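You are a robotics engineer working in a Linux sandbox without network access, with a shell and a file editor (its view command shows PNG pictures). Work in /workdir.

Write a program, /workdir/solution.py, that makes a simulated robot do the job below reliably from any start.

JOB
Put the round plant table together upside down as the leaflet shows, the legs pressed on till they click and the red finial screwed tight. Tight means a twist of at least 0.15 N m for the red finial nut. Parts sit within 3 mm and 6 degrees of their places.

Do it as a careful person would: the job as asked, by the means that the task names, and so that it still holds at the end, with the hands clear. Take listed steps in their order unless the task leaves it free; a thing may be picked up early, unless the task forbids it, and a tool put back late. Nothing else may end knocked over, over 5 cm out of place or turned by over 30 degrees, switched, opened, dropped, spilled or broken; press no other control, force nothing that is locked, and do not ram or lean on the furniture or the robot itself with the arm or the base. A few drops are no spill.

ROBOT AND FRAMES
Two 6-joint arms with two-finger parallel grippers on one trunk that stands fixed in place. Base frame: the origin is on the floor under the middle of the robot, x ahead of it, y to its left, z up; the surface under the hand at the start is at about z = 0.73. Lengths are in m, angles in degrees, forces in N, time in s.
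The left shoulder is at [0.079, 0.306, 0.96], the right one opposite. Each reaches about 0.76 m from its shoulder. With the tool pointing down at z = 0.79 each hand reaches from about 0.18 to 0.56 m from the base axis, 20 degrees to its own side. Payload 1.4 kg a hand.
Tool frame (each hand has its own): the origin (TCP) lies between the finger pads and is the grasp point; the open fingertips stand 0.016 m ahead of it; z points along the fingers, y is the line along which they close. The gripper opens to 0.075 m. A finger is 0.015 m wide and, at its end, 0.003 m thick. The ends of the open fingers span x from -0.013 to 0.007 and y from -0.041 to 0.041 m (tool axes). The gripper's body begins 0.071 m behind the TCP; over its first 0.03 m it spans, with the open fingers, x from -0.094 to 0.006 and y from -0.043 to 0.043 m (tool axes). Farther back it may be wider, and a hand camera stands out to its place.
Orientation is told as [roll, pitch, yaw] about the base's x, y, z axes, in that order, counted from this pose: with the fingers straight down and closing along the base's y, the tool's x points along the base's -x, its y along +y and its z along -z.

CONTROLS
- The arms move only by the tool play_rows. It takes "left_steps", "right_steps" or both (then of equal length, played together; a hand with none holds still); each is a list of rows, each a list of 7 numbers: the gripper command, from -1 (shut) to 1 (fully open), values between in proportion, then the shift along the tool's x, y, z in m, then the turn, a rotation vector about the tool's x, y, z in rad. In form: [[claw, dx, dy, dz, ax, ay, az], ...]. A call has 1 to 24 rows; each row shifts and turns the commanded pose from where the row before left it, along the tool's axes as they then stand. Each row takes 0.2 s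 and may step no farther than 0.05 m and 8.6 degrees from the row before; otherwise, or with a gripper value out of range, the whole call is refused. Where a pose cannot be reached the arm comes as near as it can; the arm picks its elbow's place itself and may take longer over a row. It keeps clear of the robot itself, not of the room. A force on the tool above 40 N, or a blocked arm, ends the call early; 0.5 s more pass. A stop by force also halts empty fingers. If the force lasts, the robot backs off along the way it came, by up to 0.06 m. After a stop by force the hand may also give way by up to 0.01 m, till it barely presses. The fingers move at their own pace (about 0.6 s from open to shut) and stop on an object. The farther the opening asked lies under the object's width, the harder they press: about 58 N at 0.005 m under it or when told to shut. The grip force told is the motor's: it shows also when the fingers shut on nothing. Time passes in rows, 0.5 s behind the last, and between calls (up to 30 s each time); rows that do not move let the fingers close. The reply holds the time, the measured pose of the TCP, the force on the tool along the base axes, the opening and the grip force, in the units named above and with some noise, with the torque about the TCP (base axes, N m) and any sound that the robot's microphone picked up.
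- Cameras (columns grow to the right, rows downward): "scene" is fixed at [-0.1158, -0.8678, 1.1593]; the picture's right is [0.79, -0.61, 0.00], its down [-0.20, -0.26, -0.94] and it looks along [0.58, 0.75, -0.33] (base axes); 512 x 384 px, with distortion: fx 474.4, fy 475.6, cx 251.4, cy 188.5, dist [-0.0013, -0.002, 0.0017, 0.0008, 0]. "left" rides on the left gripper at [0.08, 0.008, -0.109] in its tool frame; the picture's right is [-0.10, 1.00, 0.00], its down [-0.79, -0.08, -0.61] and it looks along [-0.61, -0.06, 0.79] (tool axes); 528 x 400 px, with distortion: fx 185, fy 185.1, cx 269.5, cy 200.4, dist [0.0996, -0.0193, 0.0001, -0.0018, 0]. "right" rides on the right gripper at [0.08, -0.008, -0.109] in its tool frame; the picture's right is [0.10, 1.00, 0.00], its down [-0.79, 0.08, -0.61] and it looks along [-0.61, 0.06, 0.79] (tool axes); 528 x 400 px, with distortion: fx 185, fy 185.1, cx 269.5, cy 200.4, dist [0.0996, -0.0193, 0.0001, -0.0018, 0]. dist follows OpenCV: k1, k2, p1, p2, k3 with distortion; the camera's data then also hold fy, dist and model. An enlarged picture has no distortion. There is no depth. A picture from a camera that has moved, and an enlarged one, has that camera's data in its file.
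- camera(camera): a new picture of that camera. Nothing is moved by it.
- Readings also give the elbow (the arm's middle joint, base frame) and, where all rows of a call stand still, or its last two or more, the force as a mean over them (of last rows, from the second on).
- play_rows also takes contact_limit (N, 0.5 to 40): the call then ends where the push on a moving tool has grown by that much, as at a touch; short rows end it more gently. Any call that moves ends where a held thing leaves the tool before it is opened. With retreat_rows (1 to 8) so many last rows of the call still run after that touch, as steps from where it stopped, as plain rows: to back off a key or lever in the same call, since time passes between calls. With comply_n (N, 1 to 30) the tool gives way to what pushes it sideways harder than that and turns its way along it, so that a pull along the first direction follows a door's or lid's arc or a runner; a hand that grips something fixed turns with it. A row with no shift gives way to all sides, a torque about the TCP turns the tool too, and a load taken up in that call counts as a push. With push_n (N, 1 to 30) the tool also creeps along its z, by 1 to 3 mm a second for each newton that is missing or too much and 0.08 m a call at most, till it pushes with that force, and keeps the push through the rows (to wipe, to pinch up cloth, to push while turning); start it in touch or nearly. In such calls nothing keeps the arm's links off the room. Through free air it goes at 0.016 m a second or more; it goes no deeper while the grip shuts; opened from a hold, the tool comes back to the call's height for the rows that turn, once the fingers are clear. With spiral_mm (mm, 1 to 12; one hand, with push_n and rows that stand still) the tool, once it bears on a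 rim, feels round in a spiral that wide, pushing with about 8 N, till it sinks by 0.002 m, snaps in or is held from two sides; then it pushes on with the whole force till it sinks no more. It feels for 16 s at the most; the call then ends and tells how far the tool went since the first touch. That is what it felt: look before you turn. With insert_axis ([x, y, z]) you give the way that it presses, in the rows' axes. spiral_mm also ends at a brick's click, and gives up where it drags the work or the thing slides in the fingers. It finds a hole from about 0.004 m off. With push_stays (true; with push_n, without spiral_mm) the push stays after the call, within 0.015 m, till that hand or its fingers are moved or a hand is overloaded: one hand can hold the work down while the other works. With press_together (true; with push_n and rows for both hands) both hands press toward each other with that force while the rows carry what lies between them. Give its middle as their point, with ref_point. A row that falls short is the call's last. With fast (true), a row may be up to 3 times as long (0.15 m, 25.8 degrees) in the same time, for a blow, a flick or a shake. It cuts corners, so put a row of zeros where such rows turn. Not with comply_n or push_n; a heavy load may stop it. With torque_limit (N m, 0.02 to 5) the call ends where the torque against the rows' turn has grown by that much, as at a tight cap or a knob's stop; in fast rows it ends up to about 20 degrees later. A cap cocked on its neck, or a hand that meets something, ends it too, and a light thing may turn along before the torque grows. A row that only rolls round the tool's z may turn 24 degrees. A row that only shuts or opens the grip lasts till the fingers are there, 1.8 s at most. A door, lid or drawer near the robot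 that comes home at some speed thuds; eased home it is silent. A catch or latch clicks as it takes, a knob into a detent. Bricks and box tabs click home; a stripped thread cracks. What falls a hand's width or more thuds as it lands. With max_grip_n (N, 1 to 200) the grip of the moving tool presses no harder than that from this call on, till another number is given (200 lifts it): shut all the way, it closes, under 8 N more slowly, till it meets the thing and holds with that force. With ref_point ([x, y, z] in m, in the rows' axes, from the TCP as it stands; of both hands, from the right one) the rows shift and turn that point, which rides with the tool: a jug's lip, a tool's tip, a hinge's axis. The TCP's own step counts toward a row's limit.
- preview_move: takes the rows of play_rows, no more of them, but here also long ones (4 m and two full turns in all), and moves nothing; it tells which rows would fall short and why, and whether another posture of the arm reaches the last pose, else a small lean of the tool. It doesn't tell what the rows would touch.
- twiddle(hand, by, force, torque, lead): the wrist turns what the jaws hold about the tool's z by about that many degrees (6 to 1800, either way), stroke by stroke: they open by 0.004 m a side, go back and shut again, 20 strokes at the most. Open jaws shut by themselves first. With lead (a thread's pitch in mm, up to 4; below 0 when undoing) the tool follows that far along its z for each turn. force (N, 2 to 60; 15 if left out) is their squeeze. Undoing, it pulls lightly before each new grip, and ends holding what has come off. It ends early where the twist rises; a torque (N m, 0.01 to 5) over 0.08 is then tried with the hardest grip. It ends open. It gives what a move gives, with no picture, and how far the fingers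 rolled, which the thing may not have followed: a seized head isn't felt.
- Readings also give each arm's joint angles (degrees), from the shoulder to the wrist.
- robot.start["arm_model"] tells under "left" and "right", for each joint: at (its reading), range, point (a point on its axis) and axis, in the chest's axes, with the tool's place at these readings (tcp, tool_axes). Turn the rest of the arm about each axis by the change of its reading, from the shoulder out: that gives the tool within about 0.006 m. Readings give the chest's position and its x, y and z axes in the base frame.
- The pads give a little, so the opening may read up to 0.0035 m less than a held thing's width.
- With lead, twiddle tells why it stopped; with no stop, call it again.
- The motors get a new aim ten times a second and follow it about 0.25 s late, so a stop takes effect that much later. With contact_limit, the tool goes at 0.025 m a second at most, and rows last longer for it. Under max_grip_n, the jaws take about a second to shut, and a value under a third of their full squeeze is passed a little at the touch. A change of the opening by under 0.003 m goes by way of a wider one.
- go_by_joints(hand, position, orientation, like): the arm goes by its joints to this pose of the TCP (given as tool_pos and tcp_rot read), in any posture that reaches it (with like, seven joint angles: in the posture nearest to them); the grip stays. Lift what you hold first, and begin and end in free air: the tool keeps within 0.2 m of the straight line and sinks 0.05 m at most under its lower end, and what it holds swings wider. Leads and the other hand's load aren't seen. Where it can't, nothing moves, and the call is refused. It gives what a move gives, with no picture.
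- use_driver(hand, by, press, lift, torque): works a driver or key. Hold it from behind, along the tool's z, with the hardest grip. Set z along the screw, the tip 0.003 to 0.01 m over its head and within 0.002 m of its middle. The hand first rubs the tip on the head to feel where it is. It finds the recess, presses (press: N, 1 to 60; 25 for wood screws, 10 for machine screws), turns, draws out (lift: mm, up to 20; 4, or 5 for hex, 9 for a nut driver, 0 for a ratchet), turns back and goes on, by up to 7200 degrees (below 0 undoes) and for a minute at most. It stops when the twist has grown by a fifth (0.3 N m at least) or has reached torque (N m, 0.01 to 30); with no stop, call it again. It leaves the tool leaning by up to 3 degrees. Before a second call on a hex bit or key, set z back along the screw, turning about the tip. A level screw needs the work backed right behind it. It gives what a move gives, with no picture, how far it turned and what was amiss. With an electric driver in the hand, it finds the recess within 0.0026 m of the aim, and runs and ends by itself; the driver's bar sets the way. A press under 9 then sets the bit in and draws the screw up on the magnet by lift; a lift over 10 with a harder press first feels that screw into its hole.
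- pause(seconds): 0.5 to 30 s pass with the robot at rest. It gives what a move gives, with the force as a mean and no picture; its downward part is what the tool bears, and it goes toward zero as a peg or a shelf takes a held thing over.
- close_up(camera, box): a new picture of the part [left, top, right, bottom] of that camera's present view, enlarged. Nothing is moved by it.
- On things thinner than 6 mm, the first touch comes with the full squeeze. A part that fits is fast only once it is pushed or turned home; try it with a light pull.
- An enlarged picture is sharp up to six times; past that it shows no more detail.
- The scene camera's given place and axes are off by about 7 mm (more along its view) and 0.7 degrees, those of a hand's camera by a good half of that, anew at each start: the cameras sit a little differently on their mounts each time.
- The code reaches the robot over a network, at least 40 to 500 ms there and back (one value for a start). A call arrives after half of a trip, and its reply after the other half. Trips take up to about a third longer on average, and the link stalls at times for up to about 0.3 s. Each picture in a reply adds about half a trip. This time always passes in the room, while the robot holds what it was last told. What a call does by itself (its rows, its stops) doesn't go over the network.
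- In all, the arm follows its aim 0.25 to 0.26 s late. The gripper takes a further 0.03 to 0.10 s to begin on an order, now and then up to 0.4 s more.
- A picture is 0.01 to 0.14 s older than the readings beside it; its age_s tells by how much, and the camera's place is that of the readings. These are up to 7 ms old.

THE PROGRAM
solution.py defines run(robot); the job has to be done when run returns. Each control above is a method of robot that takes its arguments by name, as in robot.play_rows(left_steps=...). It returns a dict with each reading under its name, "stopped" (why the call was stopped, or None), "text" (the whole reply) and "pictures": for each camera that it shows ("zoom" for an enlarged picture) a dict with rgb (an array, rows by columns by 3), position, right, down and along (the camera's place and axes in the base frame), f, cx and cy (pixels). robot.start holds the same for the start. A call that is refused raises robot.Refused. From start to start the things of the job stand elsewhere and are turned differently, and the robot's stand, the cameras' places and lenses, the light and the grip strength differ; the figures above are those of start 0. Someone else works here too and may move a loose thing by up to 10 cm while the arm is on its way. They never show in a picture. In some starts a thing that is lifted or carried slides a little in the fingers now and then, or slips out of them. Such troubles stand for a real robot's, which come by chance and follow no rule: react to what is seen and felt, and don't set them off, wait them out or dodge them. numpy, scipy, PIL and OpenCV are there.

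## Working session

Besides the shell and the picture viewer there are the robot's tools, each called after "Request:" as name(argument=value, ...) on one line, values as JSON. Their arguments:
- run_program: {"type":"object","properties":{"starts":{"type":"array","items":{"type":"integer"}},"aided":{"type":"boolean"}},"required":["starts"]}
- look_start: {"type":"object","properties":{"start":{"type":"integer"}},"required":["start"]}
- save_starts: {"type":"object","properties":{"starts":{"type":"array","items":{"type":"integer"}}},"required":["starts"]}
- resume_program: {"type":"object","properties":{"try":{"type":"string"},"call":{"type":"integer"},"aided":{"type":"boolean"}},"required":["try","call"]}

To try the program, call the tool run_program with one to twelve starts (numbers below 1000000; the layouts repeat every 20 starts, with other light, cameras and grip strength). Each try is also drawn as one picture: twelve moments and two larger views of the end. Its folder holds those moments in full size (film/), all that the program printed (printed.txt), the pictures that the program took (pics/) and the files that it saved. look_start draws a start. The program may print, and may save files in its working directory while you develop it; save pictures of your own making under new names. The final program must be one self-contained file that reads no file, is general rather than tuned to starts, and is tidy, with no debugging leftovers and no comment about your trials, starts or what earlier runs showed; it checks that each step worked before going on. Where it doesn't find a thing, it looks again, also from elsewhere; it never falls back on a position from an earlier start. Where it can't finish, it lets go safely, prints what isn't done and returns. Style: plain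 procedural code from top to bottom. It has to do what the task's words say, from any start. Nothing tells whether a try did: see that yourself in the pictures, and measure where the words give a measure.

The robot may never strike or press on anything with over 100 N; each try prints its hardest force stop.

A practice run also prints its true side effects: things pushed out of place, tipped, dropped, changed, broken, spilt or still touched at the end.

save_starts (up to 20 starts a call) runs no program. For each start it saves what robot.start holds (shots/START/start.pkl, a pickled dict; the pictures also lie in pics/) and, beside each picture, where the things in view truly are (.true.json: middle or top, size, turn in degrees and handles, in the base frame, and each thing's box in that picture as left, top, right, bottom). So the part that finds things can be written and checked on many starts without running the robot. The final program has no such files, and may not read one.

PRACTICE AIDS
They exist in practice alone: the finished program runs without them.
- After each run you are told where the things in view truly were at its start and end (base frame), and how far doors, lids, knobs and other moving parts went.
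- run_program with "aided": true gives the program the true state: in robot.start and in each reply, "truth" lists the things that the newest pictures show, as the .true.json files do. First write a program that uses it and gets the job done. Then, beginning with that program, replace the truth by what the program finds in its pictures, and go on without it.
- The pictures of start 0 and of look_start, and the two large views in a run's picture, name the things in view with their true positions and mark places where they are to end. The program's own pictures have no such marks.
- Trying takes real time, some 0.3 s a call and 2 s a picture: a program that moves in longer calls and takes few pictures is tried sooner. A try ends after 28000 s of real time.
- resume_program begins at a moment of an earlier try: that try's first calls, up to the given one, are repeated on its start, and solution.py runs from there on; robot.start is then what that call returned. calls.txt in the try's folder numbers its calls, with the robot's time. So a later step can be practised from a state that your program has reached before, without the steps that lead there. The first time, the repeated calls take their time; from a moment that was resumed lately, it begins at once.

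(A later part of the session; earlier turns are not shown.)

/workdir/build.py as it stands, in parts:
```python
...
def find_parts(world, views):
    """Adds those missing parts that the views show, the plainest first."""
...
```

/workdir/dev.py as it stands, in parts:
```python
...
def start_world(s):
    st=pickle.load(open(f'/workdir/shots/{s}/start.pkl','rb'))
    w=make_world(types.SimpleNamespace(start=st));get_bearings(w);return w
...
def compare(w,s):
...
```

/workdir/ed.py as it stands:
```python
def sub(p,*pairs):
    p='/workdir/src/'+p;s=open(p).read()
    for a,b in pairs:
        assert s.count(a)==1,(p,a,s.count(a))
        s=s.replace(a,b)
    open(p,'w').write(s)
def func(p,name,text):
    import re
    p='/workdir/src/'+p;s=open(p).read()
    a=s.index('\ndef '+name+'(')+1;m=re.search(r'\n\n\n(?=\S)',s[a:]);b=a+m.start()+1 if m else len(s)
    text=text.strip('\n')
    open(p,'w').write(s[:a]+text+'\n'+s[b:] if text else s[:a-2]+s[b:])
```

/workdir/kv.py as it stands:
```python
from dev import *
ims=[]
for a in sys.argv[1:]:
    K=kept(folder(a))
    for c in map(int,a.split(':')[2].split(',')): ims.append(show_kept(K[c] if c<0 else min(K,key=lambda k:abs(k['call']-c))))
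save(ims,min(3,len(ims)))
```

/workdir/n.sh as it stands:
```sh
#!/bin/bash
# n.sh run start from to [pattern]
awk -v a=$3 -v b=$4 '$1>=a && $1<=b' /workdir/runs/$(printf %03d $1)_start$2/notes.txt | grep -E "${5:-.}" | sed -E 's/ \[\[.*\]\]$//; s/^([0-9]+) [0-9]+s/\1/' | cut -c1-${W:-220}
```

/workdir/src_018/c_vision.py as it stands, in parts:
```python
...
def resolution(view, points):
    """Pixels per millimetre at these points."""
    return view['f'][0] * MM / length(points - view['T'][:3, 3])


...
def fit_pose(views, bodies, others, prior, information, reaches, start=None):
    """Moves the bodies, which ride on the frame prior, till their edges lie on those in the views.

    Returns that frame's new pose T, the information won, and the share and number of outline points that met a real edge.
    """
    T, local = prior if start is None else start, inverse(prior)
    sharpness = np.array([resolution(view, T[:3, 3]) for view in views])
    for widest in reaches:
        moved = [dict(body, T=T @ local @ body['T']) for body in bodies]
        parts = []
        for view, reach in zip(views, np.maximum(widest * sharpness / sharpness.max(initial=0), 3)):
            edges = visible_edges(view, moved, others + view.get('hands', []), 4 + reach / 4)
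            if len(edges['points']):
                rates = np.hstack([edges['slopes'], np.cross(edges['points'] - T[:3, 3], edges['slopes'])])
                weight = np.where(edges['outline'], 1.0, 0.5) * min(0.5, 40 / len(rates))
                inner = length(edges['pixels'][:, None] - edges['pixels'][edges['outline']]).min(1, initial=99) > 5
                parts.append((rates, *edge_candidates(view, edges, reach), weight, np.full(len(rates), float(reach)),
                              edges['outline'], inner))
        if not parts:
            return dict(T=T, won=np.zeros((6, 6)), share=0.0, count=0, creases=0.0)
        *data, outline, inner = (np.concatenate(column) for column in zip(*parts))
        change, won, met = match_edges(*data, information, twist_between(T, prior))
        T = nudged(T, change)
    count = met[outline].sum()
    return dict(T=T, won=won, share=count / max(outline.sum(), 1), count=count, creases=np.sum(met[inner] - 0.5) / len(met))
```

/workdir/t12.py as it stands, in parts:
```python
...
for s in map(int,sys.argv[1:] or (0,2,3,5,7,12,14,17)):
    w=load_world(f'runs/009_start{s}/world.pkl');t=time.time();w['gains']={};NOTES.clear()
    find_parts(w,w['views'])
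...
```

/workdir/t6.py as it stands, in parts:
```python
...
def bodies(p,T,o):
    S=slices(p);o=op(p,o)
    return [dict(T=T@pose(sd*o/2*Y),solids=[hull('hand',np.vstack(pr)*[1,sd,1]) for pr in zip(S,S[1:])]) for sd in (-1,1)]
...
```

Request:
run_program(starts=[3,5,17,19,41,22,32,27,9,15], aided=true)

```text
start 3: the program ran to its end; ended at 0 s after 0 calls; force stops 0; side effects: none; picture: runs/019_start3/film.png
truly, at the start (base frame, m): walnut apron rail middle [0.579, -0.245, 0.745], turned -90.0 degrees; walnut bun foot middle [0.564, 0.217, 0.744], turned 25.0 degrees; walnut apron rail middle [0.529, -0.516, 0.736], turned 16.0 degrees; walnut bun foot middle [0.536, 0.161, 0.749], turned 0.0 degrees; walnut apron rail middle [0.576, -0.425, 0.736], turned -93.0 degrees; walnut bun foot middle [0.313, 0.076, 0.749], turned 53.0 degrees; walnut apron rail middle [0.363, -0.247, 0.754], turned 10.0 degrees; walnut bun foot middle [0.443, 0.203, 0.749], turned -171.0 degrees; stretcher with the stud middle [0.206, -0.263, 0.739], turned 88.0 degrees; stretcher with the middle hole middle [0.353, -0.396, 0.746], turned -124.0 degrees; turned table leg middle [0.49, 0.265, 0.817], turned -90.0 degrees; turned table leg middle [0.49, 0.203, 0.817], turned -90.0 degrees; turned table leg middle [0.49, 0.141, 0.817], turned -90.0 degrees; turned table leg middle [0.49, 0.079, 0.817], turned -90.0 degrees; red finial nut middle [0.352, 0.368, 0.739], turned 99.0 degrees; round plant table top middle [0.405, -0.09, 0.755], turned -90.0 degrees
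truly, at the end (base frame, m): walnut apron rail middle [0.579, -0.245, 0.745], turned -90.0 degrees; walnut bun foot middle [0.564, 0.217, 0.744], turned 25.0 degrees; walnut apron rail middle [0.529, -0.516, 0.736], turned 16.0 degrees; walnut bun foot middle [0.536, 0.161, 0.749], turned 0.0 degrees; walnut apron rail middle [0.576, -0.425, 0.736], turned -93.0 degrees; walnut bun foot middle [0.313, 0.076, 0.749], turned 53.0 degrees; walnut apron rail middle [0.363, -0.247, 0.754], turned 10.0 degrees; walnut bun foot middle [0.443, 0.203, 0.749], turned -171.0 degrees; stretcher with the stud middle [0.206, -0.263, 0.739], turned 88.0 degrees; stretcher with the middle hole middle [0.353, -0.396, 0.746], turned -124.0 degrees; turned table leg middle [0.49, 0.265, 0.817], turned -90.0 degrees; turned table leg middle [0.49, 0.203, 0.817], turned -90.0 degrees; turned table leg middle [0.49, 0.141, 0.817], turned -90.0 degrees; turned table leg middle [0.49, 0.079, 0.817], turned -90.0 degrees; red finial nut middle [0.352, 0.368, 0.739], turned 99.0 degrees; round plant table top middle [0.405, -0.09, 0.755], turned -90.0 degrees
solution.py:368: RuntimeWarning: divide by zero encountered in scalar divide
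  return view['f'][0] * MM / length(points - view['T'][:3, 3])
solution.py:469: RuntimeWarning: invalid value encountered in divide
  for view, reach in zip(views, np.maximum(widest * sharpness / sharpness.max(initial=0), 3)):
solution.py:190: RuntimeWarning: invalid value encountered in cast
  counts = np.round(length(spans) / spacing + 0.2).astype(int)
 File "solution.py", line 392, in visible_edges
    at, way = solid_edges(solid, local_eye, spacing * length(solid['middle'] - local_eye) / view['f'][0])
              ~~~~~~~~~~~^^^^^^^^^^^^^^^^^^^^^^^^^^^^^^^^^^^^^^^^^^^^^^^^^^^^^^^^^^^^^^^^^^^^^^^^^^^^^^^^
  File "solution.py", line 203, in solid_edges
    return along_lines(solid['edges'], spacing)
  File "solution.py", line 191, in along_lines
    which = np.repeat(np.arange(len(lines)), counts)
    return _wrapfunc(a, 'repeat', repeats, axis=axis)
    return bound(*args, **kwds)
ValueError: repeats may not contain negative values.

calls 0 pics 0 real 0 cpu 0

start 5: the program ran to its end; ended at 0 s after 0 calls; force stops 0; side effects: none; picture: runs/019_start5/film.png
truly, at the start (base frame, m): walnut apron rail middle [0.316, -0.319, 0.736], turned -77.0 degrees; walnut bun foot middle [0.45, 0.151, 0.749], turned 176.0 degrees; walnut apron rail middle [0.625, -0.477, 0.754], turned 47.0 degrees; walnut bun foot middle [0.468, 0.353, 0.74], turned -105.0 degrees; walnut apron rail middle [0.682, -0.332, 0.736], turned 77.0 degrees; walnut bun foot middle [0.529, 0.117, 0.749], turned 118.0 degrees; walnut apron rail middle [0.517, -0.268, 0.754], turned -108.0 degrees; walnut bun foot middle [0.673, 0.018, 0.74], turned -103.0 degrees; stretcher with the stud middle [0.47, -0.355, 0.756], turned -90.0 degrees; stretcher with the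 middle hole middle [0.405, -0.355, 0.753], turned -90.0 degrees; turned table leg middle [0.59, 0.265, 0.817], turned -90.0 degrees; turned table leg middle [0.59, 0.203, 0.817], turned -90.0 degrees; turned table leg middle [0.59, 0.141, 0.817], turned -90.0 degrees; turned table leg middle [0.59, 0.079, 0.817], turned -90.0 degrees; red finial nut middle [0.318, 0.092, 0.739], turned 46.0 degrees; round plant table top middle [0.505, -0.09, 0.755], turned -90.0 degrees
truly, at the end (base frame, m): walnut apron rail middle [0.316, -0.319, 0.736], turned -77.0 degrees; walnut bun foot middle [0.45, 0.151, 0.749], turned 176.0 degrees; walnut apron rail middle [0.625, -0.477, 0.754], turned 47.0 degrees; walnut bun foot middle [0.468, 0.353, 0.74], turned -105.0 degrees; walnut apron rail middle [0.682, -0.332, 0.736], turned 77.0 degrees; walnut bun foot middle [0.529, 0.117, 0.749], turned 118.0 degrees; walnut apron rail middle [0.517, -0.268, 0.754], turned -108.0 degrees; walnut bun foot middle [0.673, 0.018, 0.74], turned -103.0 degrees; stretcher with the stud middle [0.47, -0.355, 0.756], turned -90.0 degrees; stretcher with the middle hole middle [0.405, -0.355, 0.753], turned -90.0 degrees; turned table leg middle [0.59, 0.265, 0.817], turned -90.0 degrees; turned table leg middle [0.59, 0.203, 0.817], turned -90.0 degrees; turned table leg middle [0.59, 0.141, 0.817], turned -90.0 degrees; turned table leg middle [0.59, 0.079, 0.817], turned -90.0 degrees; red finial nut middle [0.318, 0.092, 0.739], turned 46.0 degrees; round plant table top middle [0.505, -0.09, 0.755], turned -90.0 degrees
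solution.py:368: RuntimeWarning: divide by zero encountered in scalar divide
  return view['f'][0] * MM / length(points - view['T'][:3, 3])
solution.py:469: RuntimeWarning: invalid value encountered in divide
  for view, reach in zip(views, np.maximum(widest * sharpness / sharpness.max(initial=0), 3)):
solution.py:190: RuntimeWarning: invalid value encountered in cast
  counts = np.round(length(spans) / spacing + 0.2).astype(int)
 File "solution.py", line 392, in visible_edges
    at, way = solid_edges(solid, local_eye, spacing * length(solid['middle'] - local_eye) / view['f'][0])
              ~~~~~~~~~~~^^^^^^^^^^^^^^^^^^^^^^^^^^^^^^^^^^^^^^^^^^^^^^^^^^^^^^^^^^^^^^^^^^^^^^^^^^^^^^^^
  File "solution.py", line 203, in solid_edges
    return along_lines(solid['edges'], spacing)
  File "solution.py", line 191, in along_lines
    which = np.repeat(np.arange(len(lines)), counts)
    return _wrapfunc(a, 'repeat', repeats, axis=axis)
    return bound(*args, **kwds)
ValueError: repeats may not contain negative values.

calls 0 pics 0 real 0 cpu 0

start 17: the program ran to its end; ended at 0 s after 0 calls; force stops 0; side effects: none; picture: runs/019_start17/film.png
truly, at the start (base frame, m): walnut apron rail middle [0.566, 0.109, 0.745], turned -28.0 degrees; walnut bun foot middle [0.353, 0.586, 0.749], turned -18.0 degrees; walnut apron rail middle [0.282, 0.175, 0.754], turned 84.0 degrees; walnut bun foot middle [0.229, 0.483, 0.74], turned -92.0 degrees; walnut apron rail middle [0.226, 0.247, 0.754], turned -83.0 degrees; walnut bun foot middle [0.3, 0.631, 0.749], turned -125.0 degrees; walnut apron rail middle [0.453, 0.24, 0.754], turned 166.0 degrees; walnut bun foot middle [0.243, 0.365, 0.749], turned -133.0 degrees; stretcher with the stud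 middle [0.325, 0.184, 0.756], turned 78.0 degrees; stretcher with the middle hole middle [0.253, 0.172, 0.753], turned -102.0 degrees; turned table leg middle [0.563, 0.739, 0.817], turned -102.0 degrees; turned table leg middle [0.55, 0.679, 0.817], turned -102.0 degrees; turned table leg middle [0.537, 0.618, 0.817], turned -102.0 degrees; turned table leg middle [0.524, 0.557, 0.817], turned -102.0 degrees; red finial nut middle [0.631, 0.76, 0.748], turned -174.0 degrees; round plant table top middle [0.406, 0.41, 0.755], turned -102.0 degrees
truly, at the end (base frame, m): walnut apron rail middle [0.566, 0.109, 0.745], turned -28.0 degrees; walnut bun foot middle [0.353, 0.586, 0.749], turned -18.0 degrees; walnut apron rail middle [0.282, 0.175, 0.754], turned 84.0 degrees; walnut bun foot middle [0.229, 0.483, 0.74], turned -92.0 degrees; walnut apron rail middle [0.226, 0.247, 0.754], turned -83.0 degrees; walnut bun foot middle [0.3, 0.631, 0.749], turned -125.0 degrees; walnut apron rail middle [0.453, 0.24, 0.754], turned 166.0 degrees; walnut bun foot middle [0.243, 0.365, 0.749], turned -133.0 degrees; stretcher with the stud middle [0.325, 0.184, 0.756], turned 78.0 degrees; stretcher with the middle hole middle [0.253, 0.172, 0.753], turned -102.0 degrees; turned table leg middle [0.563, 0.739, 0.817], turned -102.0 degrees; turned table leg middle [0.55, 0.679, 0.817], turned -102.0 degrees; turned table leg middle [0.537, 0.618, 0.817], turned -102.0 degrees; turned table leg middle [0.524, 0.557, 0.817], turned -102.0 degrees; red finial nut middle [0.631, 0.76, 0.748], turned -174.0 degrees; round plant table top middle [0.406, 0.41, 0.755], turned -102.0 degrees
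solution.py:368: RuntimeWarning: divide by zero encountered in scalar divide
  return view['f'][0] * MM / length(points - view['T'][:3, 3])
solution.py:469: RuntimeWarning: invalid value encountered in divide
  for view, reach in zip(views, np.maximum(widest * sharpness / sharpness.max(initial=0), 3)):
solution.py:190: RuntimeWarning: invalid value encountered in cast
  counts = np.round(length(spans) / spacing + 0.2).astype(int)
 File "solution.py", line 392, in visible_edges
    at, way = solid_edges(solid, local_eye, spacing * length(solid['middle'] - local_eye) / view['f'][0])
              ~~~~~~~~~~~^^^^^^^^^^^^^^^^^^^^^^^^^^^^^^^^^^^^^^^^^^^^^^^^^^^^^^^^^^^^^^^^^^^^^^^^^^^^^^^^
  File "solution.py", line 203, in solid_edges
    return along_lines(solid['edges'], spacing)
  File "solution.py", line 191, in along_lines
    which = np.repeat(np.arange(len(lines)), counts)
    return _wrapfunc(a, 'repeat', repeats, axis=axis)
    return bound(*args, **kwds)
ValueError: repeats may not contain negative values.

calls 0 pics 0 real 0 cpu 0

start 19: the program ran to its end; ended at 0 s after 0 calls; force stops 0; side effects: none; picture: runs/019_start19/film.png
truly, at the start (base frame, m): walnut apron rail middle [0.576, -0.34, 0.736], turned -88.0 degrees; walnut bun foot middle [0.337, 0.238, 0.749], turned -143.0 degrees; walnut apron rail middle [0.425, -0.402, 0.754], turned 56.0 degrees; walnut bun foot middle [0.569, 0.311, 0.74], turned 103.0 degrees; walnut apron rail middle [0.207, -0.317, 0.745], turned -131.0 degrees; walnut bun foot middle [0.434, 0.136, 0.749], turned -87.0 degrees; walnut apron rail middle [0.662, -0.393, 0.745], turned -179.0 degrees; walnut bun foot middle [0.36, 0.073, 0.749], turned 22.0 degrees; stretcher with the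 stud middle [0.45, -0.255, 0.748], turned -2.0 degrees; stretcher with the middle hole middle [0.305, -0.355, 0.753], turned -90.0 degrees; turned table leg middle [0.49, 0.265, 0.817], turned -90.0 degrees; turned table leg middle [0.49, 0.203, 0.817], turned -90.0 degrees; turned table leg middle [0.49, 0.141, 0.817], turned -90.0 degrees; turned table leg middle [0.49, 0.079, 0.817], turned -90.0 degrees; red finial nut middle [0.202, 0.069, 0.739], turned -68.0 degrees; round plant table top middle [0.405, -0.09, 0.755], turned -90.0 degrees
truly, at the end (base frame, m): walnut apron rail middle [0.576, -0.34, 0.736], turned -88.0 degrees; walnut bun foot middle [0.337, 0.238, 0.749], turned -143.0 degrees; walnut apron rail middle [0.425, -0.402, 0.754], turned 56.0 degrees; walnut bun foot middle [0.569, 0.311, 0.74], turned 103.0 degrees; walnut apron rail middle [0.207, -0.317, 0.745], turned -131.0 degrees; walnut bun foot middle [0.434, 0.136, 0.749], turned -87.0 degrees; walnut apron rail middle [0.662, -0.393, 0.745], turned -179.0 degrees; walnut bun foot middle [0.36, 0.073, 0.749], turned 22.0 degrees; stretcher with the stud middle [0.45, -0.255, 0.748], turned -2.0 degrees; stretcher with the middle hole middle [0.305, -0.355, 0.753], turned -90.0 degrees; turned table leg middle [0.49, 0.265, 0.817], turned -90.0 degrees; turned table leg middle [0.49, 0.203, 0.817], turned -90.0 degrees; turned table leg middle [0.49, 0.141, 0.817], turned -90.0 degrees; turned table leg middle [0.49, 0.079, 0.817], turned -90.0 degrees; red finial nut middle [0.202, 0.069, 0.739], turned -68.0 degrees; round plant table top middle [0.405, -0.09, 0.755], turned -90.0 degrees
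solution.py:368: RuntimeWarning: divide by zero encountered in scalar divide
  return view['f'][0] * MM / length(points - view['T'][:3, 3])
solution.py:469: RuntimeWarning: invalid value encountered in divide
  for view, reach in zip(views, np.maximum(widest * sharpness / sharpness.max(initial=0), 3)):
solution.py:190: RuntimeWarning: invalid value encountered in cast
  counts = np.round(length(spans) / spacing + 0.2).astype(int)
 File "solution.py", line 392, in visible_edges
    at, way = solid_edges(solid, local_eye, spacing * length(solid['middle'] - local_eye) / view['f'][0])
              ~~~~~~~~~~~^^^^^^^^^^^^^^^^^^^^^^^^^^^^^^^^^^^^^^^^^^^^^^^^^^^^^^^^^^^^^^^^^^^^^^^^^^^^^^^^
  File "solution.py", line 203, in solid_edges
    return along_lines(solid['edges'], spacing)
  File "solution.py", line 191, in along_lines
    which = np.repeat(np.arange(len(lines)), counts)
    return _wrapfunc(a, 'repeat', repeats, axis=axis)
    return bound(*args, **kwds)
ValueError: repeats may not contain negative values.

calls 0 pics 0 real 0 cpu 0

start 41: the program ran to its end; ended at 0 s after 0 calls; force stops 0; side effects: none; picture: runs/019_start41/film.png
truly, at the start (base frame, m): walnut apron rail middle [0.351, -0.31, 0.754], turned -79.0 degrees; walnut bun foot middle [0.31, 0.12, 0.749], turned -29.0 degrees; walnut apron rail middle [0.416, -0.232, 0.754], turned -179.0 degrees; walnut bun foot middle [0.593, 0.262, 0.74], turned -18.0 degrees; walnut apron rail middle [0.212, -0.33, 0.745], turned -142.0 degrees; walnut bun foot middle [0.199, 0.0, 0.74], turned 145.0 degrees; walnut apron rail middle [0.548, -0.519, 0.745], turned 53.0 degrees; walnut bun foot middle [0.241, 0.127, 0.74], turned -46.0 degrees; stretcher with the stud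 middle [0.397, -0.401, 0.752], turned -89.0 degrees; stretcher with the middle hole middle [0.574, -0.276, 0.736], turned 94.0 degrees; turned table leg middle [0.49, 0.265, 0.817], turned -90.0 degrees; turned table leg middle [0.49, 0.203, 0.817], turned -90.0 degrees; turned table leg middle [0.49, 0.141, 0.817], turned -90.0 degrees; turned table leg middle [0.49, 0.079, 0.817], turned -90.0 degrees; red finial nut middle [0.33, 0.271, 0.748], turned 28.0 degrees; round plant table top middle [0.405, -0.09, 0.755], turned -90.0 degrees
truly, at the end (base frame, m): walnut apron rail middle [0.351, -0.31, 0.754], turned -79.0 degrees; walnut bun foot middle [0.31, 0.12, 0.749], turned -29.0 degrees; walnut apron rail middle [0.416, -0.232, 0.754], turned -179.0 degrees; walnut bun foot middle [0.593, 0.262, 0.74], turned -18.0 degrees; walnut apron rail middle [0.212, -0.33, 0.745], turned -142.0 degrees; walnut bun foot middle [0.199, 0.0, 0.74], turned 145.0 degrees; walnut apron rail middle [0.548, -0.519, 0.745], turned 53.0 degrees; walnut bun foot middle [0.241, 0.127, 0.74], turned -46.0 degrees; stretcher with the stud middle [0.397, -0.401, 0.752], turned -89.0 degrees; stretcher with the middle hole middle [0.574, -0.276, 0.736], turned 94.0 degrees; turned table leg middle [0.49, 0.265, 0.817], turned -90.0 degrees; turned table leg middle [0.49, 0.203, 0.817], turned -90.0 degrees; turned table leg middle [0.49, 0.141, 0.817], turned -90.0 degrees; turned table leg middle [0.49, 0.079, 0.817], turned -90.0 degrees; red finial nut middle [0.33, 0.271, 0.748], turned 28.0 degrees; round plant table top middle [0.405, -0.09, 0.755], turned -90.0 degrees
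solution.py:368: RuntimeWarning: divide by zero encountered in scalar divide
  return view['f'][0] * MM / length(points - view['T'][:3, 3])
solution.py:469: RuntimeWarning: invalid value encountered in divide
  for view, reach in zip(views, np.maximum(widest * sharpness / sharpness.max(initial=0), 3)):
solution.py:190: RuntimeWarning: invalid value encountered in cast
  counts = np.round(length(spans) / spacing + 0.2).astype(int)
 File "solution.py", line 392, in visible_edges
    at, way = solid_edges(solid, local_eye, spacing * length(solid['middle'] - local_eye) / view['f'][0])
              ~~~~~~~~~~~^^^^^^^^^^^^^^^^^^^^^^^^^^^^^^^^^^^^^^^^^^^^^^^^^^^^^^^^^^^^^^^^^^^^^^^^^^^^^^^^
  File "solution.py", line 203, in solid_edges
    return along_lines(solid['edges'], spacing)
  File "solution.py", line 191, in along_lines
    which = np.repeat(np.arange(len(lines)), counts)
    return _wrapfunc(a, 'repeat', repeats, axis=axis)
    return bound(*args, **kwds)
ValueError: repeats may not contain negative values.

calls 0 pics 0 real 0 cpu 0

start 22: the program ran to its end; ended at 0 s after 0 calls; force stops 0; side effects: none; picture: runs/019_start22/film.png
truly, at the start (base frame, m): walnut apron rail middle [0.415, -0.531, 0.736], turned -23.0 degrees; walnut bun foot middle [0.297, 0.374, 0.74], turned 74.0 degrees; walnut apron rail middle [0.396, -0.407, 0.754], turned 90.0 degrees; walnut bun foot middle [0.572, 0.289, 0.74], turned 46.0 degrees; walnut apron rail middle [0.256, -0.187, 0.754], turned 95.0 degrees; walnut bun foot middle [0.213, -0.106, 0.74], turned 38.0 degrees; walnut apron rail middle [0.452, -0.354, 0.754], turned 125.0 degrees; walnut bun foot middle [0.569, 0.109, 0.743], turned -67.0 degrees; stretcher with the stud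 middle [0.48, -0.263, 0.752], turned -4.0 degrees; stretcher with the middle hole middle [0.306, -0.318, 0.745], turned -179.0 degrees; turned table leg middle [0.49, 0.265, 0.817], turned -90.0 degrees; turned table leg middle [0.49, 0.203, 0.817], turned -90.0 degrees; turned table leg middle [0.49, 0.141, 0.817], turned -90.0 degrees; turned table leg middle [0.49, 0.079, 0.817], turned -90.0 degrees; red finial nut middle [0.566, 0.054, 0.743], turned -174.0 degrees; round plant table top middle [0.405, -0.09, 0.755], turned -90.0 degrees
truly, at the end (base frame, m): walnut apron rail middle [0.415, -0.531, 0.736], turned -23.0 degrees; walnut bun foot middle [0.297, 0.374, 0.74], turned 74.0 degrees; walnut apron rail middle [0.396, -0.407, 0.754], turned 90.0 degrees; walnut bun foot middle [0.572, 0.289, 0.74], turned 46.0 degrees; walnut apron rail middle [0.256, -0.187, 0.754], turned 95.0 degrees; walnut bun foot middle [0.213, -0.106, 0.74], turned 38.0 degrees; walnut apron rail middle [0.452, -0.354, 0.754], turned 125.0 degrees; walnut bun foot middle [0.569, 0.109, 0.743], turned -67.0 degrees; stretcher with the stud middle [0.48, -0.263, 0.752], turned -4.0 degrees; stretcher with the middle hole middle [0.306, -0.318, 0.745], turned -179.0 degrees; turned table leg middle [0.49, 0.265, 0.817], turned -90.0 degrees; turned table leg middle [0.49, 0.203, 0.817], turned -90.0 degrees; turned table leg middle [0.49, 0.141, 0.817], turned -90.0 degrees; turned table leg middle [0.49, 0.079, 0.817], turned -90.0 degrees; red finial nut middle [0.566, 0.054, 0.743], turned -174.0 degrees; round plant table top middle [0.405, -0.09, 0.755], turned -90.0 degrees
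solution.py:368: RuntimeWarning: divide by zero encountered in scalar divide
  return view['f'][0] * MM / length(points - view['T'][:3, 3])
solution.py:469: RuntimeWarning: invalid value encountered in divide
  for view, reach in zip(views, np.maximum(widest * sharpness / sharpness.max(initial=0), 3)):
solution.py:190: RuntimeWarning: invalid value encountered in cast
  counts = np.round(length(spans) / spacing + 0.2).astype(int)
 File "solution.py", line 392, in visible_edges
    at, way = solid_edges(solid, local_eye, spacing * length(solid['middle'] - local_eye) / view['f'][0])
              ~~~~~~~~~~~^^^^^^^^^^^^^^^^^^^^^^^^^^^^^^^^^^^^^^^^^^^^^^^^^^^^^^^^^^^^^^^^^^^^^^^^^^^^^^^^
  File "solution.py", line 203, in solid_edges
    return along_lines(solid['edges'], spacing)
  File "solution.py", line 191, in along_lines
    which = np.repeat(np.arange(len(lines)), counts)
    return _wrapfunc(a, 'repeat', repeats, axis=axis)
    return bound(*args, **kwds)
ValueError: repeats may not contain negative values.

calls 0 pics 0 real 0 cpu 0

start 32: the program ran to its end; ended at 0 s after 0 calls; force stops 0; side effects: none; picture: runs/019_start32/film.png
truly, at the start (base frame, m): walnut apron rail middle [0.49, -0.32, 0.754], turned -114.0 degrees; walnut bun foot middle [0.42, 0.227, 0.749], turned 143.0 degrees; walnut apron rail middle [0.337, -0.359, 0.745], turned -85.0 degrees; walnut bun foot middle [0.43, 0.324, 0.743], turned -70.0 degrees; walnut apron rail middle [0.721, -0.381, 0.745], turned -144.0 degrees; walnut bun foot middle [0.489, 0.244, 0.749], turned -140.0 degrees; walnut apron rail middle [0.525, -0.465, 0.754], turned 0.0 degrees; walnut bun foot middle [0.673, 0.178, 0.74], turned -165.0 degrees; stretcher with the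 stud middle [0.384, -0.244, 0.748], turned 177.0 degrees; stretcher with the middle hole middle [0.397, -0.381, 0.753], turned 85.0 degrees; turned table leg middle [0.59, 0.265, 0.817], turned -90.0 degrees; turned table leg middle [0.59, 0.203, 0.817], turned -90.0 degrees; turned table leg middle [0.59, 0.141, 0.817], turned -90.0 degrees; turned table leg middle [0.59, 0.079, 0.817], turned -90.0 degrees; red finial nut middle [0.486, 0.365, 0.739], turned -147.0 degrees; round plant table top middle [0.505, -0.09, 0.755], turned -90.0 degrees
truly, at the end (base frame, m): walnut apron rail middle [0.49, -0.32, 0.754], turned -114.0 degrees; walnut bun foot middle [0.42, 0.227, 0.749], turned 143.0 degrees; walnut apron rail middle [0.337, -0.359, 0.745], turned -85.0 degrees; walnut bun foot middle [0.43, 0.324, 0.743], turned -70.0 degrees; walnut apron rail middle [0.721, -0.381, 0.745], turned -144.0 degrees; walnut bun foot middle [0.489, 0.244, 0.749], turned -140.0 degrees; walnut apron rail middle [0.525, -0.465, 0.754], turned 0.0 degrees; walnut bun foot middle [0.673, 0.178, 0.74], turned -165.0 degrees; stretcher with the stud middle [0.384, -0.244, 0.748], turned 177.0 degrees; stretcher with the middle hole middle [0.397, -0.381, 0.753], turned 85.0 degrees; turned table leg middle [0.59, 0.265, 0.817], turned -90.0 degrees; turned table leg middle [0.59, 0.203, 0.817], turned -90.0 degrees; turned table leg middle [0.59, 0.141, 0.817], turned -90.0 degrees; turned table leg middle [0.59, 0.079, 0.817], turned -90.0 degrees; red finial nut middle [0.486, 0.365, 0.739], turned -147.0 degrees; round plant table top middle [0.505, -0.09, 0.755], turned -90.0 degrees
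solution.py:368: RuntimeWarning: divide by zero encountered in scalar divide
  return view['f'][0] * MM / length(points - view['T'][:3, 3])
solution.py:469: RuntimeWarning: invalid value encountered in divide
  for view, reach in zip(views, np.maximum(widest * sharpness / sharpness.max(initial=0), 3)):
solution.py:190: RuntimeWarning: invalid value encountered in cast
  counts = np.round(length(spans) / spacing + 0.2).astype(int)
 File "solution.py", line 392, in visible_edges
    at, way = solid_edges(solid, local_eye, spacing * length(solid['middle'] - local_eye) / view['f'][0])
              ~~~~~~~~~~~^^^^^^^^^^^^^^^^^^^^^^^^^^^^^^^^^^^^^^^^^^^^^^^^^^^^^^^^^^^^^^^^^^^^^^^^^^^^^^^^
  File "solution.py", line 203, in solid_edges
    return along_lines(solid['edges'], spacing)
  File "solution.py", line 191, in along_lines
    which = np.repeat(np.arange(len(lines)), counts)
    return _wrapfunc(a, 'repeat', repeats, axis=axis)
    return bound(*args, **kwds)
ValueError: repeats may not contain negative values.

calls 0 pics 0 real 0 cpu 0

start 27: the program ran to its end; ended at 0 s after 0 calls; force stops 0; side effects: none; picture: runs/019_start27/film.png
truly, at the start (base frame, m): walnut apron rail middle [0.22, 0.208, 0.75], turned 20.0 degrees; walnut bun foot middle [0.216, 0.482, 0.74], turned 172.0 degrees; walnut apron rail middle [0.444, -0.047, 0.753], turned 127.0 degrees; walnut bun foot middle [0.573, 0.531, 0.74], turned 18.0 degrees; walnut apron rail middle [0.458, 0.197, 0.754], turned 164.0 degrees; walnut bun foot middle [0.223, 0.388, 0.74], turned 37.0 degrees; walnut apron rail middle [0.686, -0.001, 0.745], turned 126.0 degrees; walnut bun foot middle [0.572, 0.364, 0.74], turned 18.0 degrees; stretcher with the stud middle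 [0.37, 0.095, 0.756], turned -90.0 degrees; stretcher with the middle hole middle [0.305, 0.095, 0.753], turned -90.0 degrees; turned table leg middle [0.49, 0.715, 0.817], turned -90.0 degrees; turned table leg middle [0.49, 0.653, 0.817], turned -90.0 degrees; turned table leg middle [0.49, 0.591, 0.817], turned -90.0 degrees; turned table leg middle [0.49, 0.529, 0.817], turned -90.0 degrees; red finial nut middle [0.277, 0.62, 0.748], turned -27.0 degrees; round plant table top middle [0.405, 0.36, 0.755], turned -90.0 degrees
truly, at the end (base frame, m): walnut apron rail middle [0.22, 0.208, 0.75], turned 20.0 degrees; walnut bun foot middle [0.216, 0.482, 0.74], turned 172.0 degrees; walnut apron rail middle [0.444, -0.047, 0.753], turned 127.0 degrees; walnut bun foot middle [0.573, 0.531, 0.74], turned 18.0 degrees; walnut apron rail middle [0.458, 0.197, 0.754], turned 164.0 degrees; walnut bun foot middle [0.223, 0.388, 0.74], turned 37.0 degrees; walnut apron rail middle [0.686, -0.001, 0.745], turned 126.0 degrees; walnut bun foot middle [0.572, 0.364, 0.74], turned 18.0 degrees; stretcher with the stud middle [0.37, 0.095, 0.756], turned -90.0 degrees; stretcher with the middle hole middle [0.305, 0.095, 0.753], turned -90.0 degrees; turned table leg middle [0.49, 0.715, 0.817], turned -90.0 degrees; turned table leg middle [0.49, 0.653, 0.817], turned -90.0 degrees; turned table leg middle [0.49, 0.591, 0.817], turned -90.0 degrees; turned table leg middle [0.49, 0.529, 0.817], turned -90.0 degrees; red finial nut middle [0.277, 0.62, 0.748], turned -27.0 degrees; round plant table top middle [0.405, 0.36, 0.755], turned -90.0 degrees
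solution.py:368: RuntimeWarning: divide by zero encountered in scalar divide
  return view['f'][0] * MM / length(points - view['T'][:3, 3])
solution.py:469: RuntimeWarning: invalid value encountered in divide
  for view, reach in zip(views, np.maximum(widest * sharpness / sharpness.max(initial=0), 3)):
solution.py:190: RuntimeWarning: invalid value encountered in cast
  counts = np.round(length(spans) / spacing + 0.2).astype(int)
 File "solution.py", line 392, in visible_edges
    at, way = solid_edges(solid, local_eye, spacing * length(solid['middle'] - local_eye) / view['f'][0])
              ~~~~~~~~~~~^^^^^^^^^^^^^^^^^^^^^^^^^^^^^^^^^^^^^^^^^^^^^^^^^^^^^^^^^^^^^^^^^^^^^^^^^^^^^^^^
  File "solution.py", line 203, in solid_edges
    return along_lines(solid['edges'], spacing)
  File "solution.py", line 191, in along_lines
    which = np.repeat(np.arange(len(lines)), counts)
    return _wrapfunc(a, 'repeat', repeats, axis=axis)
    return bound(*args, **kwds)
ValueError: repeats may not contain negative values.

calls 0 pics 0 real 0 cpu 0

start 9: the program ran to its end; ended at 0 s after 0 calls; force stops 0; side effects: none; picture: runs/019_start9/film.png
truly, at the start (base frame, m): walnut apron rail middle [0.458, 0.103, 0.754], turned 137.0 degrees; walnut bun foot middle [0.316, 0.555, 0.749], turned -14.0 degrees; walnut apron rail middle [0.546, 0.155, 0.754], turned -89.0 degrees; walnut bun foot middle [0.578, 0.513, 0.74], turned -109.0 degrees; walnut apron rail middle [0.266, 0.095, 0.754], turned -95.0 degrees; walnut bun foot middle [0.433, 0.617, 0.749], turned -31.0 degrees; walnut apron rail middle [0.429, -0.039, 0.754], turned -84.0 degrees; walnut bun foot middle [0.28, 0.627, 0.749], turned 4.0 degrees; stretcher with the stud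 middle [0.219, 0.154, 0.739], turned -90.0 degrees; stretcher with the middle hole middle [0.567, -0.008, 0.746], turned -29.0 degrees; turned table leg middle [0.49, 0.715, 0.817], turned -90.0 degrees; turned table leg middle [0.49, 0.653, 0.817], turned -90.0 degrees; turned table leg middle [0.49, 0.591, 0.817], turned -90.0 degrees; turned table leg middle [0.49, 0.529, 0.817], turned -90.0 degrees; red finial nut middle [0.216, 0.58, 0.739], turned -140.0 degrees; round plant table top middle [0.405, 0.36, 0.755], turned -90.0 degrees
truly, at the end (base frame, m): walnut apron rail middle [0.458, 0.103, 0.754], turned 137.0 degrees; walnut bun foot middle [0.316, 0.555, 0.749], turned -14.0 degrees; walnut apron rail middle [0.546, 0.155, 0.754], turned -89.0 degrees; walnut bun foot middle [0.578, 0.513, 0.74], turned -109.0 degrees; walnut apron rail middle [0.266, 0.095, 0.754], turned -95.0 degrees; walnut bun foot middle [0.433, 0.617, 0.749], turned -31.0 degrees; walnut apron rail middle [0.429, -0.039, 0.754], turned -84.0 degrees; walnut bun foot middle [0.28, 0.627, 0.749], turned 4.0 degrees; stretcher with the stud middle [0.219, 0.154, 0.739], turned -90.0 degrees; stretcher with the middle hole middle [0.567, -0.008, 0.746], turned -29.0 degrees; turned table leg middle [0.49, 0.715, 0.817], turned -90.0 degrees; turned table leg middle [0.49, 0.653, 0.817], turned -90.0 degrees; turned table leg middle [0.49, 0.591, 0.817], turned -90.0 degrees; turned table leg middle [0.49, 0.529, 0.817], turned -90.0 degrees; red finial nut middle [0.216, 0.58, 0.739], turned -140.0 degrees; round plant table top middle [0.405, 0.36, 0.755], turned -90.0 degrees
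solution.py:368: RuntimeWarning: divide by zero encountered in scalar divide
  return view['f'][0] * MM / length(points - view['T'][:3, 3])
solution.py:469: RuntimeWarning: invalid value encountered in divide
  for view, reach in zip(views, np.maximum(widest * sharpness / sharpness.max(initial=0), 3)):
solution.py:190: RuntimeWarning: invalid value encountered in cast
  counts = np.round(length(spans) / spacing + 0.2).astype(int)
 File "solution.py", line 392, in visible_edges
    at, way = solid_edges(solid, local_eye, spacing * length(solid['middle'] - local_eye) / view['f'][0])
              ~~~~~~~~~~~^^^^^^^^^^^^^^^^^^^^^^^^^^^^^^^^^^^^^^^^^^^^^^^^^^^^^^^^^^^^^^^^^^^^^^^^^^^^^^^^
  File "solution.py", line 203, in solid_edges
    return along_lines(solid['edges'], spacing)
  File "solution.py", line 191, in along_lines
    which = np.repeat(np.arange(len(lines)), counts)
    return _wrapfunc(a, 'repeat', repeats, axis=axis)
    return bound(*args, **kwds)
ValueError: repeats may not contain negative values.

calls 0 pics 0 real 0 cpu 0

start 15: the program ran to its end; ended at 0 s after 0 calls; force stops 0; side effects: none; picture: runs/019_start15/film.png
truly, at the start (base frame, m): walnut apron rail middle [0.551, -0.262, 0.754], turned 85.0 degrees; walnut bun foot middle [0.422, 0.337, 0.74], turned -131.0 degrees; walnut apron rail middle [0.576, -0.38, 0.751], turned -169.0 degrees; walnut bun foot middle [0.606, 0.18, 0.74], turned -134.0 degrees; walnut apron rail middle [0.267, -0.344, 0.754], turned -81.0 degrees; walnut bun foot middle [0.352, 0.339, 0.74], turned 25.0 degrees; walnut apron rail middle [0.59, -0.477, 0.736], turned 91.0 degrees; walnut bun foot middle [0.279, 0.205, 0.749], turned -103.0 degrees; stretcher with the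 stud middle [0.386, -0.359, 0.754], turned -103.0 degrees; stretcher with the middle hole middle [0.305, -0.355, 0.753], turned -90.0 degrees; turned table leg middle [0.49, 0.265, 0.817], turned -90.0 degrees; turned table leg middle [0.49, 0.203, 0.817], turned -90.0 degrees; turned table leg middle [0.49, 0.141, 0.817], turned -90.0 degrees; turned table leg middle [0.49, 0.079, 0.817], turned -90.0 degrees; red finial nut middle [0.567, 0.232, 0.743], turned -18.0 degrees; round plant table top middle [0.405, -0.09, 0.755], turned -90.0 degrees
truly, at the end (base frame, m): walnut apron rail middle [0.551, -0.262, 0.754], turned 85.0 degrees; walnut bun foot middle [0.422, 0.337, 0.74], turned -131.0 degrees; walnut apron rail middle [0.576, -0.38, 0.751], turned -169.0 degrees; walnut bun foot middle [0.606, 0.18, 0.74], turned -134.0 degrees; walnut apron rail middle [0.267, -0.344, 0.754], turned -81.0 degrees; walnut bun foot middle [0.352, 0.339, 0.74], turned 25.0 degrees; walnut apron rail middle [0.59, -0.477, 0.736], turned 91.0 degrees; walnut bun foot middle [0.279, 0.205, 0.749], turned -103.0 degrees; stretcher with the stud middle [0.386, -0.359, 0.754], turned -103.0 degrees; stretcher with the middle hole middle [0.305, -0.355, 0.753], turned -90.0 degrees; turned table leg middle [0.49, 0.265, 0.817], turned -90.0 degrees; turned table leg middle [0.49, 0.203, 0.817], turned -90.0 degrees; turned table leg middle [0.49, 0.141, 0.817], turned -90.0 degrees; turned table leg middle [0.49, 0.079, 0.817], turned -90.0 degrees; red finial nut middle [0.567, 0.232, 0.743], turned -18.0 degrees; round plant table top middle [0.405, -0.09, 0.755], turned -90.0 degrees
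solution.py:368: RuntimeWarning: divide by zero encountered in scalar divide
  return view['f'][0] * MM / length(points - view['T'][:3, 3])
solution.py:469: RuntimeWarning: invalid value encountered in divide
  for view, reach in zip(views, np.maximum(widest * sharpness / sharpness.max(initial=0), 3)):
solution.py:190: RuntimeWarning: invalid value encountered in cast
  counts = np.round(length(spans) / spacing + 0.2).astype(int)
 File "solution.py", line 392, in visible_edges
    at, way = solid_edges(solid, local_eye, spacing * length(solid['middle'] - local_eye) / view['f'][0])
              ~~~~~~~~~~~^^^^^^^^^^^^^^^^^^^^^^^^^^^^^^^^^^^^^^^^^^^^^^^^^^^^^^^^^^^^^^^^^^^^^^^^^^^^^^^^
  File "solution.py", line 203, in solid_edges
    return along_lines(solid['edges'], spacing)
  File "solution.py", line 191, in along_lines
    which = np.repeat(np.arange(len(lines)), counts)
    return _wrapfunc(a, 'repeat', repeats, axis=axis)
    return bound(*args, **kwds)
ValueError: repeats may not contain negative values.

calls 0 pics 0 real 0 cpu 0
```

```bash
cd /workdir; export OMP_NUM_THREADS=1; python3 - <<'E'
from ed import *
sub('c_vision.py',("resolution(view, T[:3, 3]) for view in views]","resolution(view, bodies[0]['T'][:3, 3]) for view in views]"))
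E
sed -i "s/w\['gains'\]={};/w['gains']={};w['mistaken']=[];w['board']['solids']=SOLIDS['board'];/" t12.py
(python3 -c "
from dev import *
for s in (3,17):
    w=start_world(s);find_parts(w,w['views']);print(s,compare(w,s))
" > /tmp/a.txt 2>&1; timeout 400 python3 t12.py 2 5 12 >> /tmp/a.txt 2>&1 ) & timeout 500 python3 t22.py 0 nut,foot,lower,upper 017 > /tmp/b.txt 2>&1; wait; cut -c1-330 /tmp/a.txt /tmp/b.txt
```

```text
3 foot(565,217) e7 T0/50; lower(206,-260) e10 T89/0
17 foot(305,628) e2 T57/0; foot(245,363) e1 T61/0; upper(254,170) e3 T1/0; leg(568,734) e3 T0/0; nut(637,755) e15 T0/0
2 10.0s 15 foot(567,112) e2 T0/24
5 13.2s 15 foot(463,351) e1 T0/180; nut(317,88) e3 T0/180
12 11.4s 16 foot(428,324) e2 T0/20
017_start22 363 nut 0 5.1 grip [-3.2 -0.1 4.7|2.36 27.61 -1.10] [[0.659 0.888] [0.684 0.834] [0.666 0.895] [0.745 0.92] [0.645 0.783] [0.702 0.892] [0.
017_start22 363 nut 1 5.3 grip [-0.8 -0.0 5.3|3.47 21.76 -1.20] [[0.438 0.532] [0.723 0.907] [0.703 0.884] [0.78 0.972] [0.609 0.751] [0.734 0.898] [0.
017_start22 402 nut 0 3.8 grip [-2.3 -0.6 3.8|-1.27 31.01 0.07] [[0.489 0.653] [0.654 0.786] [0.711 0.813] [0.642 0.765] [0.644 0.766] [0.711 0.838] [0
017_start22 415 nut 0 3.7 grip [-4.4 0.5 3.5|0.13 32.09 -0.17] [[0.618 0.815] [0.65 0.744] [0.626 0.745] [0.652 0.746] [0.667 0.769] [0.635 0.749] [0.6
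017_start22 415 nut 1 4.1 grip [-4.0 0.4 -0.7|0.01 36.69 -1.10] [[0.62 0.778] [0.668 0.785] [0.631 0.747] [0.659 0.764] [0.616 0.768] [0.62 0.71] [0.64
017_start22 427 nut 0 4.3 grip [-3.0 -0.5 3.9|3.58 27.37 -0.94] [[0.7 0.858] [0.636 0.864] [0.649 0.833] [0.698 0.867] [0.583 0.723] [0.697 0.858] [0.6
017_start22 427 nut 1 4.7 grip [-1.1 -0.9 5.7|0.05 30.49 0.32] [[0.447 0.521] [0.589 0.707] [0.636 0.734] [0.706 0.798] [0.643 0.795] [0.59 0.705] [0.6
017_start22 437 nut 1 8.3 grip [-0.8 0.2 0.3|-1.77 0.79 -0.37] [[0.653 0.854] [0.702 0.876] [0.688 0.873] [0.689 0.857] [0.695 0.859] [0.679 0.834] [0.
017_start22 446 nut 0 4.7 grip [-5.7 0.1 2.4|0.16 26.72 0.08] [[0.596 0.824] [0.611 0.837] [0.602 0.784] [0.609 0.835] [0.625 0.807] [0.645 0.818] [0.6
017_start22 446 nut 1 4.2 grip [-4.2 0.1 -3.6|0.31 35.92 -0.25] [[0.62 0.847] [0.628 0.847] [0.627 0.836] [0.63 0.849] [0.619 0.791] [0.646 0.756] [0.7
017_start22 455 nut 1 5.2 grip [-2.1 -0.5 6.1|1.29 22.33 -0.49] [[0.396 0.467] [0.568 0.716] [0.6 0.74] [0.671 0.828] [0.549 0.677] [0.728 0.882] [0.64
017_start22 480 nut 0 3.5 grip [-2.8 -0.6 3.8|0.66 33.62 -0.86] [[0.644 0.85] [0.641 0.796] [0.681 0.871] [0.682 0.825] [0.664 0.816] [0.694 0.84] [0.6
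017_start22 480 nut 1 3.9 grip [-1.9 -0.6 9.3|-0.46 40.49 -1.93] [[0.494 0.53] [0.684 0.832] [0.666 0.816] [0.653 0.814] [0.686 0.719] [0.631 0.73] [0.
017_start22 525 nut 1 6.9 grip [-0.2 0.2 6.8|-1.46 -12.41 -0.10] [[0.605 0.753] [0.716 0.806] [0.579 0.682] [0.618 0.728] [0.718 0.819] [0.605 0.739] [
017_start22 534 nut 0 8.5 grip [-4.4 0.9 8.0|-1.17 13.36 0.80] [[0.617 0.79] [0.663 0.746] [0.656 0.744] [0.613 0.688] [0.567 0.628] [0.664 0.755] [0.6
017_start22 534 nut 1 4.2 grip [3.0 0.6 4.1|1.51 24.20 0.89] [[0.515 0.621] [0.682 0.81] [0.647 0.724] [0.689 0.792] [0.626 0.721] [0.673 0.762] [0.635
017_start22 554 nut 0 4.8 grip [-3.4 -0.4 4.7|-1.27 13.83 -0.90] [[0.644 0.79] [0.668 0.833] [0.692 0.799] [0.657 0.748] [0.708 0.788] [0.692 0.788] [0
017_start22 571 nut 0 6.4 grip [-3.9 0.4 6.2|2.74 13.66 0.42] [[0.621 0.759] [0.618 0.73] [0.631 0.773] [0.718 0.843] [0.616 0.693] [0.733 0.85] [0.719
017_start22 571 nut 1 3.7 grip [-0.8 -0.0 5.5|-0.78 33.41 -0.54] [[0.519 0.624] [0.717 0.822] [0.617 0.708] [0.718 0.822] [0.66 0.745] [0.658 0.763] [0
017_start22 595 nut 0 3.9 grip [-3.2 -0.1 5.3|3.55 36.90 -1.95] [[0.585 0.746] [0.6 0.734] [0.613 0.751] [0.629 0.705] [0.629 0.719] [0.616 0.739] [0.6
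017_start22 595 nut 1 4.6 grip [-1.5 -0.1 8.0|3.74 37.33 -2.45] [[0.523 0.584] [0.614 0.731] [0.579 0.699] [0.599 0.721] [0.613 0.73] [0.645 0.737] [0.
017_start22 616 nut 0 7.4 grip [-5.3 -0.0 6.9|-0.06 14.98 -0.30] [[0.658 0.78] [0.568 0.65] [0.57 0.712] [0.567 0.719] [0.667 0.825] [0.629 0.787] [0.6
017_start22 616 nut 1 5.7 grip [-1.8 -0.3 8.4|-0.51 27.71 -0.91] [[0.468 0.521] [0.609 0.746] [0.638 0.757] [0.62 0.713] [0.631 0.743] [0.697 0.804] [0
017_start22 643 nut 0 5.2 grip [-1.4 0.5 5.0|0.97 0.53 1.55] [[0.506 0.705] [0.589 0.788] [0.574 0.72] [0.574 0.776] [0.62 0.771] [0.542 0.7] [0.6 0.74
017_start22 643 nut 1 5.9 grip [2.5 0.4 0.0|-0.14 1.12 0.02] [[0.64 0.874] [0.652 0.808] [0.65 0.811] [0.66 0.819] [0.67 0.835] [0.618 0.772] [0.589 0.
017_start22 679 nut 0 4.2 grip [-0.9 0.0 4.1|1.87 -0.15 0.94] [[0.555 0.747] [0.554 0.661] [0.62 0.83] [0.592 0.719] [0.586 0.721] [0.581 0.7] [0.56 0.
017_start22 691 nut 0 3.8 grip [-0.4 -0.2 2.9|-1.38 -12.50 -1.25] [[0.567 0.754] [0.554 0.721] [0.642 0.808] [0.412 0.55] [0.527 0.698] [0.647 0.808] [
017_start22 702 nut 0 5.3 grip [-1.9 -0.0 5.1|1.28 1.75 0.44] [[0.559 0.751] [0.563 0.742] [0.563 0.724] [0.561 0.738] [0.627 0.777] [0.592 0.748] [0.5
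017_start22 702 nut 1 6.6 grip [-2.6 -0.1 8.3|3.40 -1.68 0.99] [[0.52 0.728] [0.575 0.724] [0.587 0.724] [0.522 0.684] [0.546 0.666] [0.612 0.759] [0.5
017_start32 481 foot 1 10.8 grip [8.5 -0.2 -6.0|-0.02 22.33 -0.29] [[0.787 0.774] [0.804 0.766] [0.799 0.74] [0.802 0.765] [0.75 0.717] [0.697 0.65] [0.8
017_start32 509 foot 0 11.9 grip [8.0 0.5 -7.1|-1.17 10.33 1.81] [[0.798 0.801] [0.802 0.819] [0.805 0.821] [0.812 0.831] [0.706 0.78] [0.761 0.865] [0.8
017_start32 509 foot 1 13.6 grip [5.9 0.5 -11.2|-0.07 17.63 0.47] [[0.791 0.751] [0.718 0.839] [0.716 0.837] [0.716 0.838] [0.778 0.873] [0.766 0.871] [0
('foot', 0) 45 err med 1.3 p90 2.4 share med 0.92 min 0.70
('foot', 1) 45 err med 1.5 p90 2.4 share med 0.92 min 0.74
('lower', 0) 18 err med 1.1 p90 1.6 share med 0.90 min 0.88
('lower', 1) 18 err med 1.1 p90 1.6 share med 0.90 min 0.88
('nut', 0) 46 err med 2.9 p90 5.1 share med 0.75 min 0.53
('nut', 1) 46 err med 2.8 p90 5.5 share med 0.73 min 0.58
('upper', 0) 18 err med 1.1 p90 1.6 share med 0.91 min 0.87
('upper', 1) 18 err med 1.3 p90 1.9 share med 0.90 min 0.86
```

```bash
cd /workdir; export OMP_NUM_THREADS=1; python3 kv.py 017:22:363,402,415 017:32:481,509,503; W=170 ./n.sh 017 32 470 520 "grip|final|closed"; W=170 ./n.sh 017 22 340 365 "grip|final|closed|examine|plan"
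```

```text
awk: fatal: cannot open file `/workdir/runs/015_start32/notes.txt' for reading: No such file or directory
awk: fatal: cannot open file `/workdir/runs/015_start22/notes.txt' for reading: No such file or directory
```

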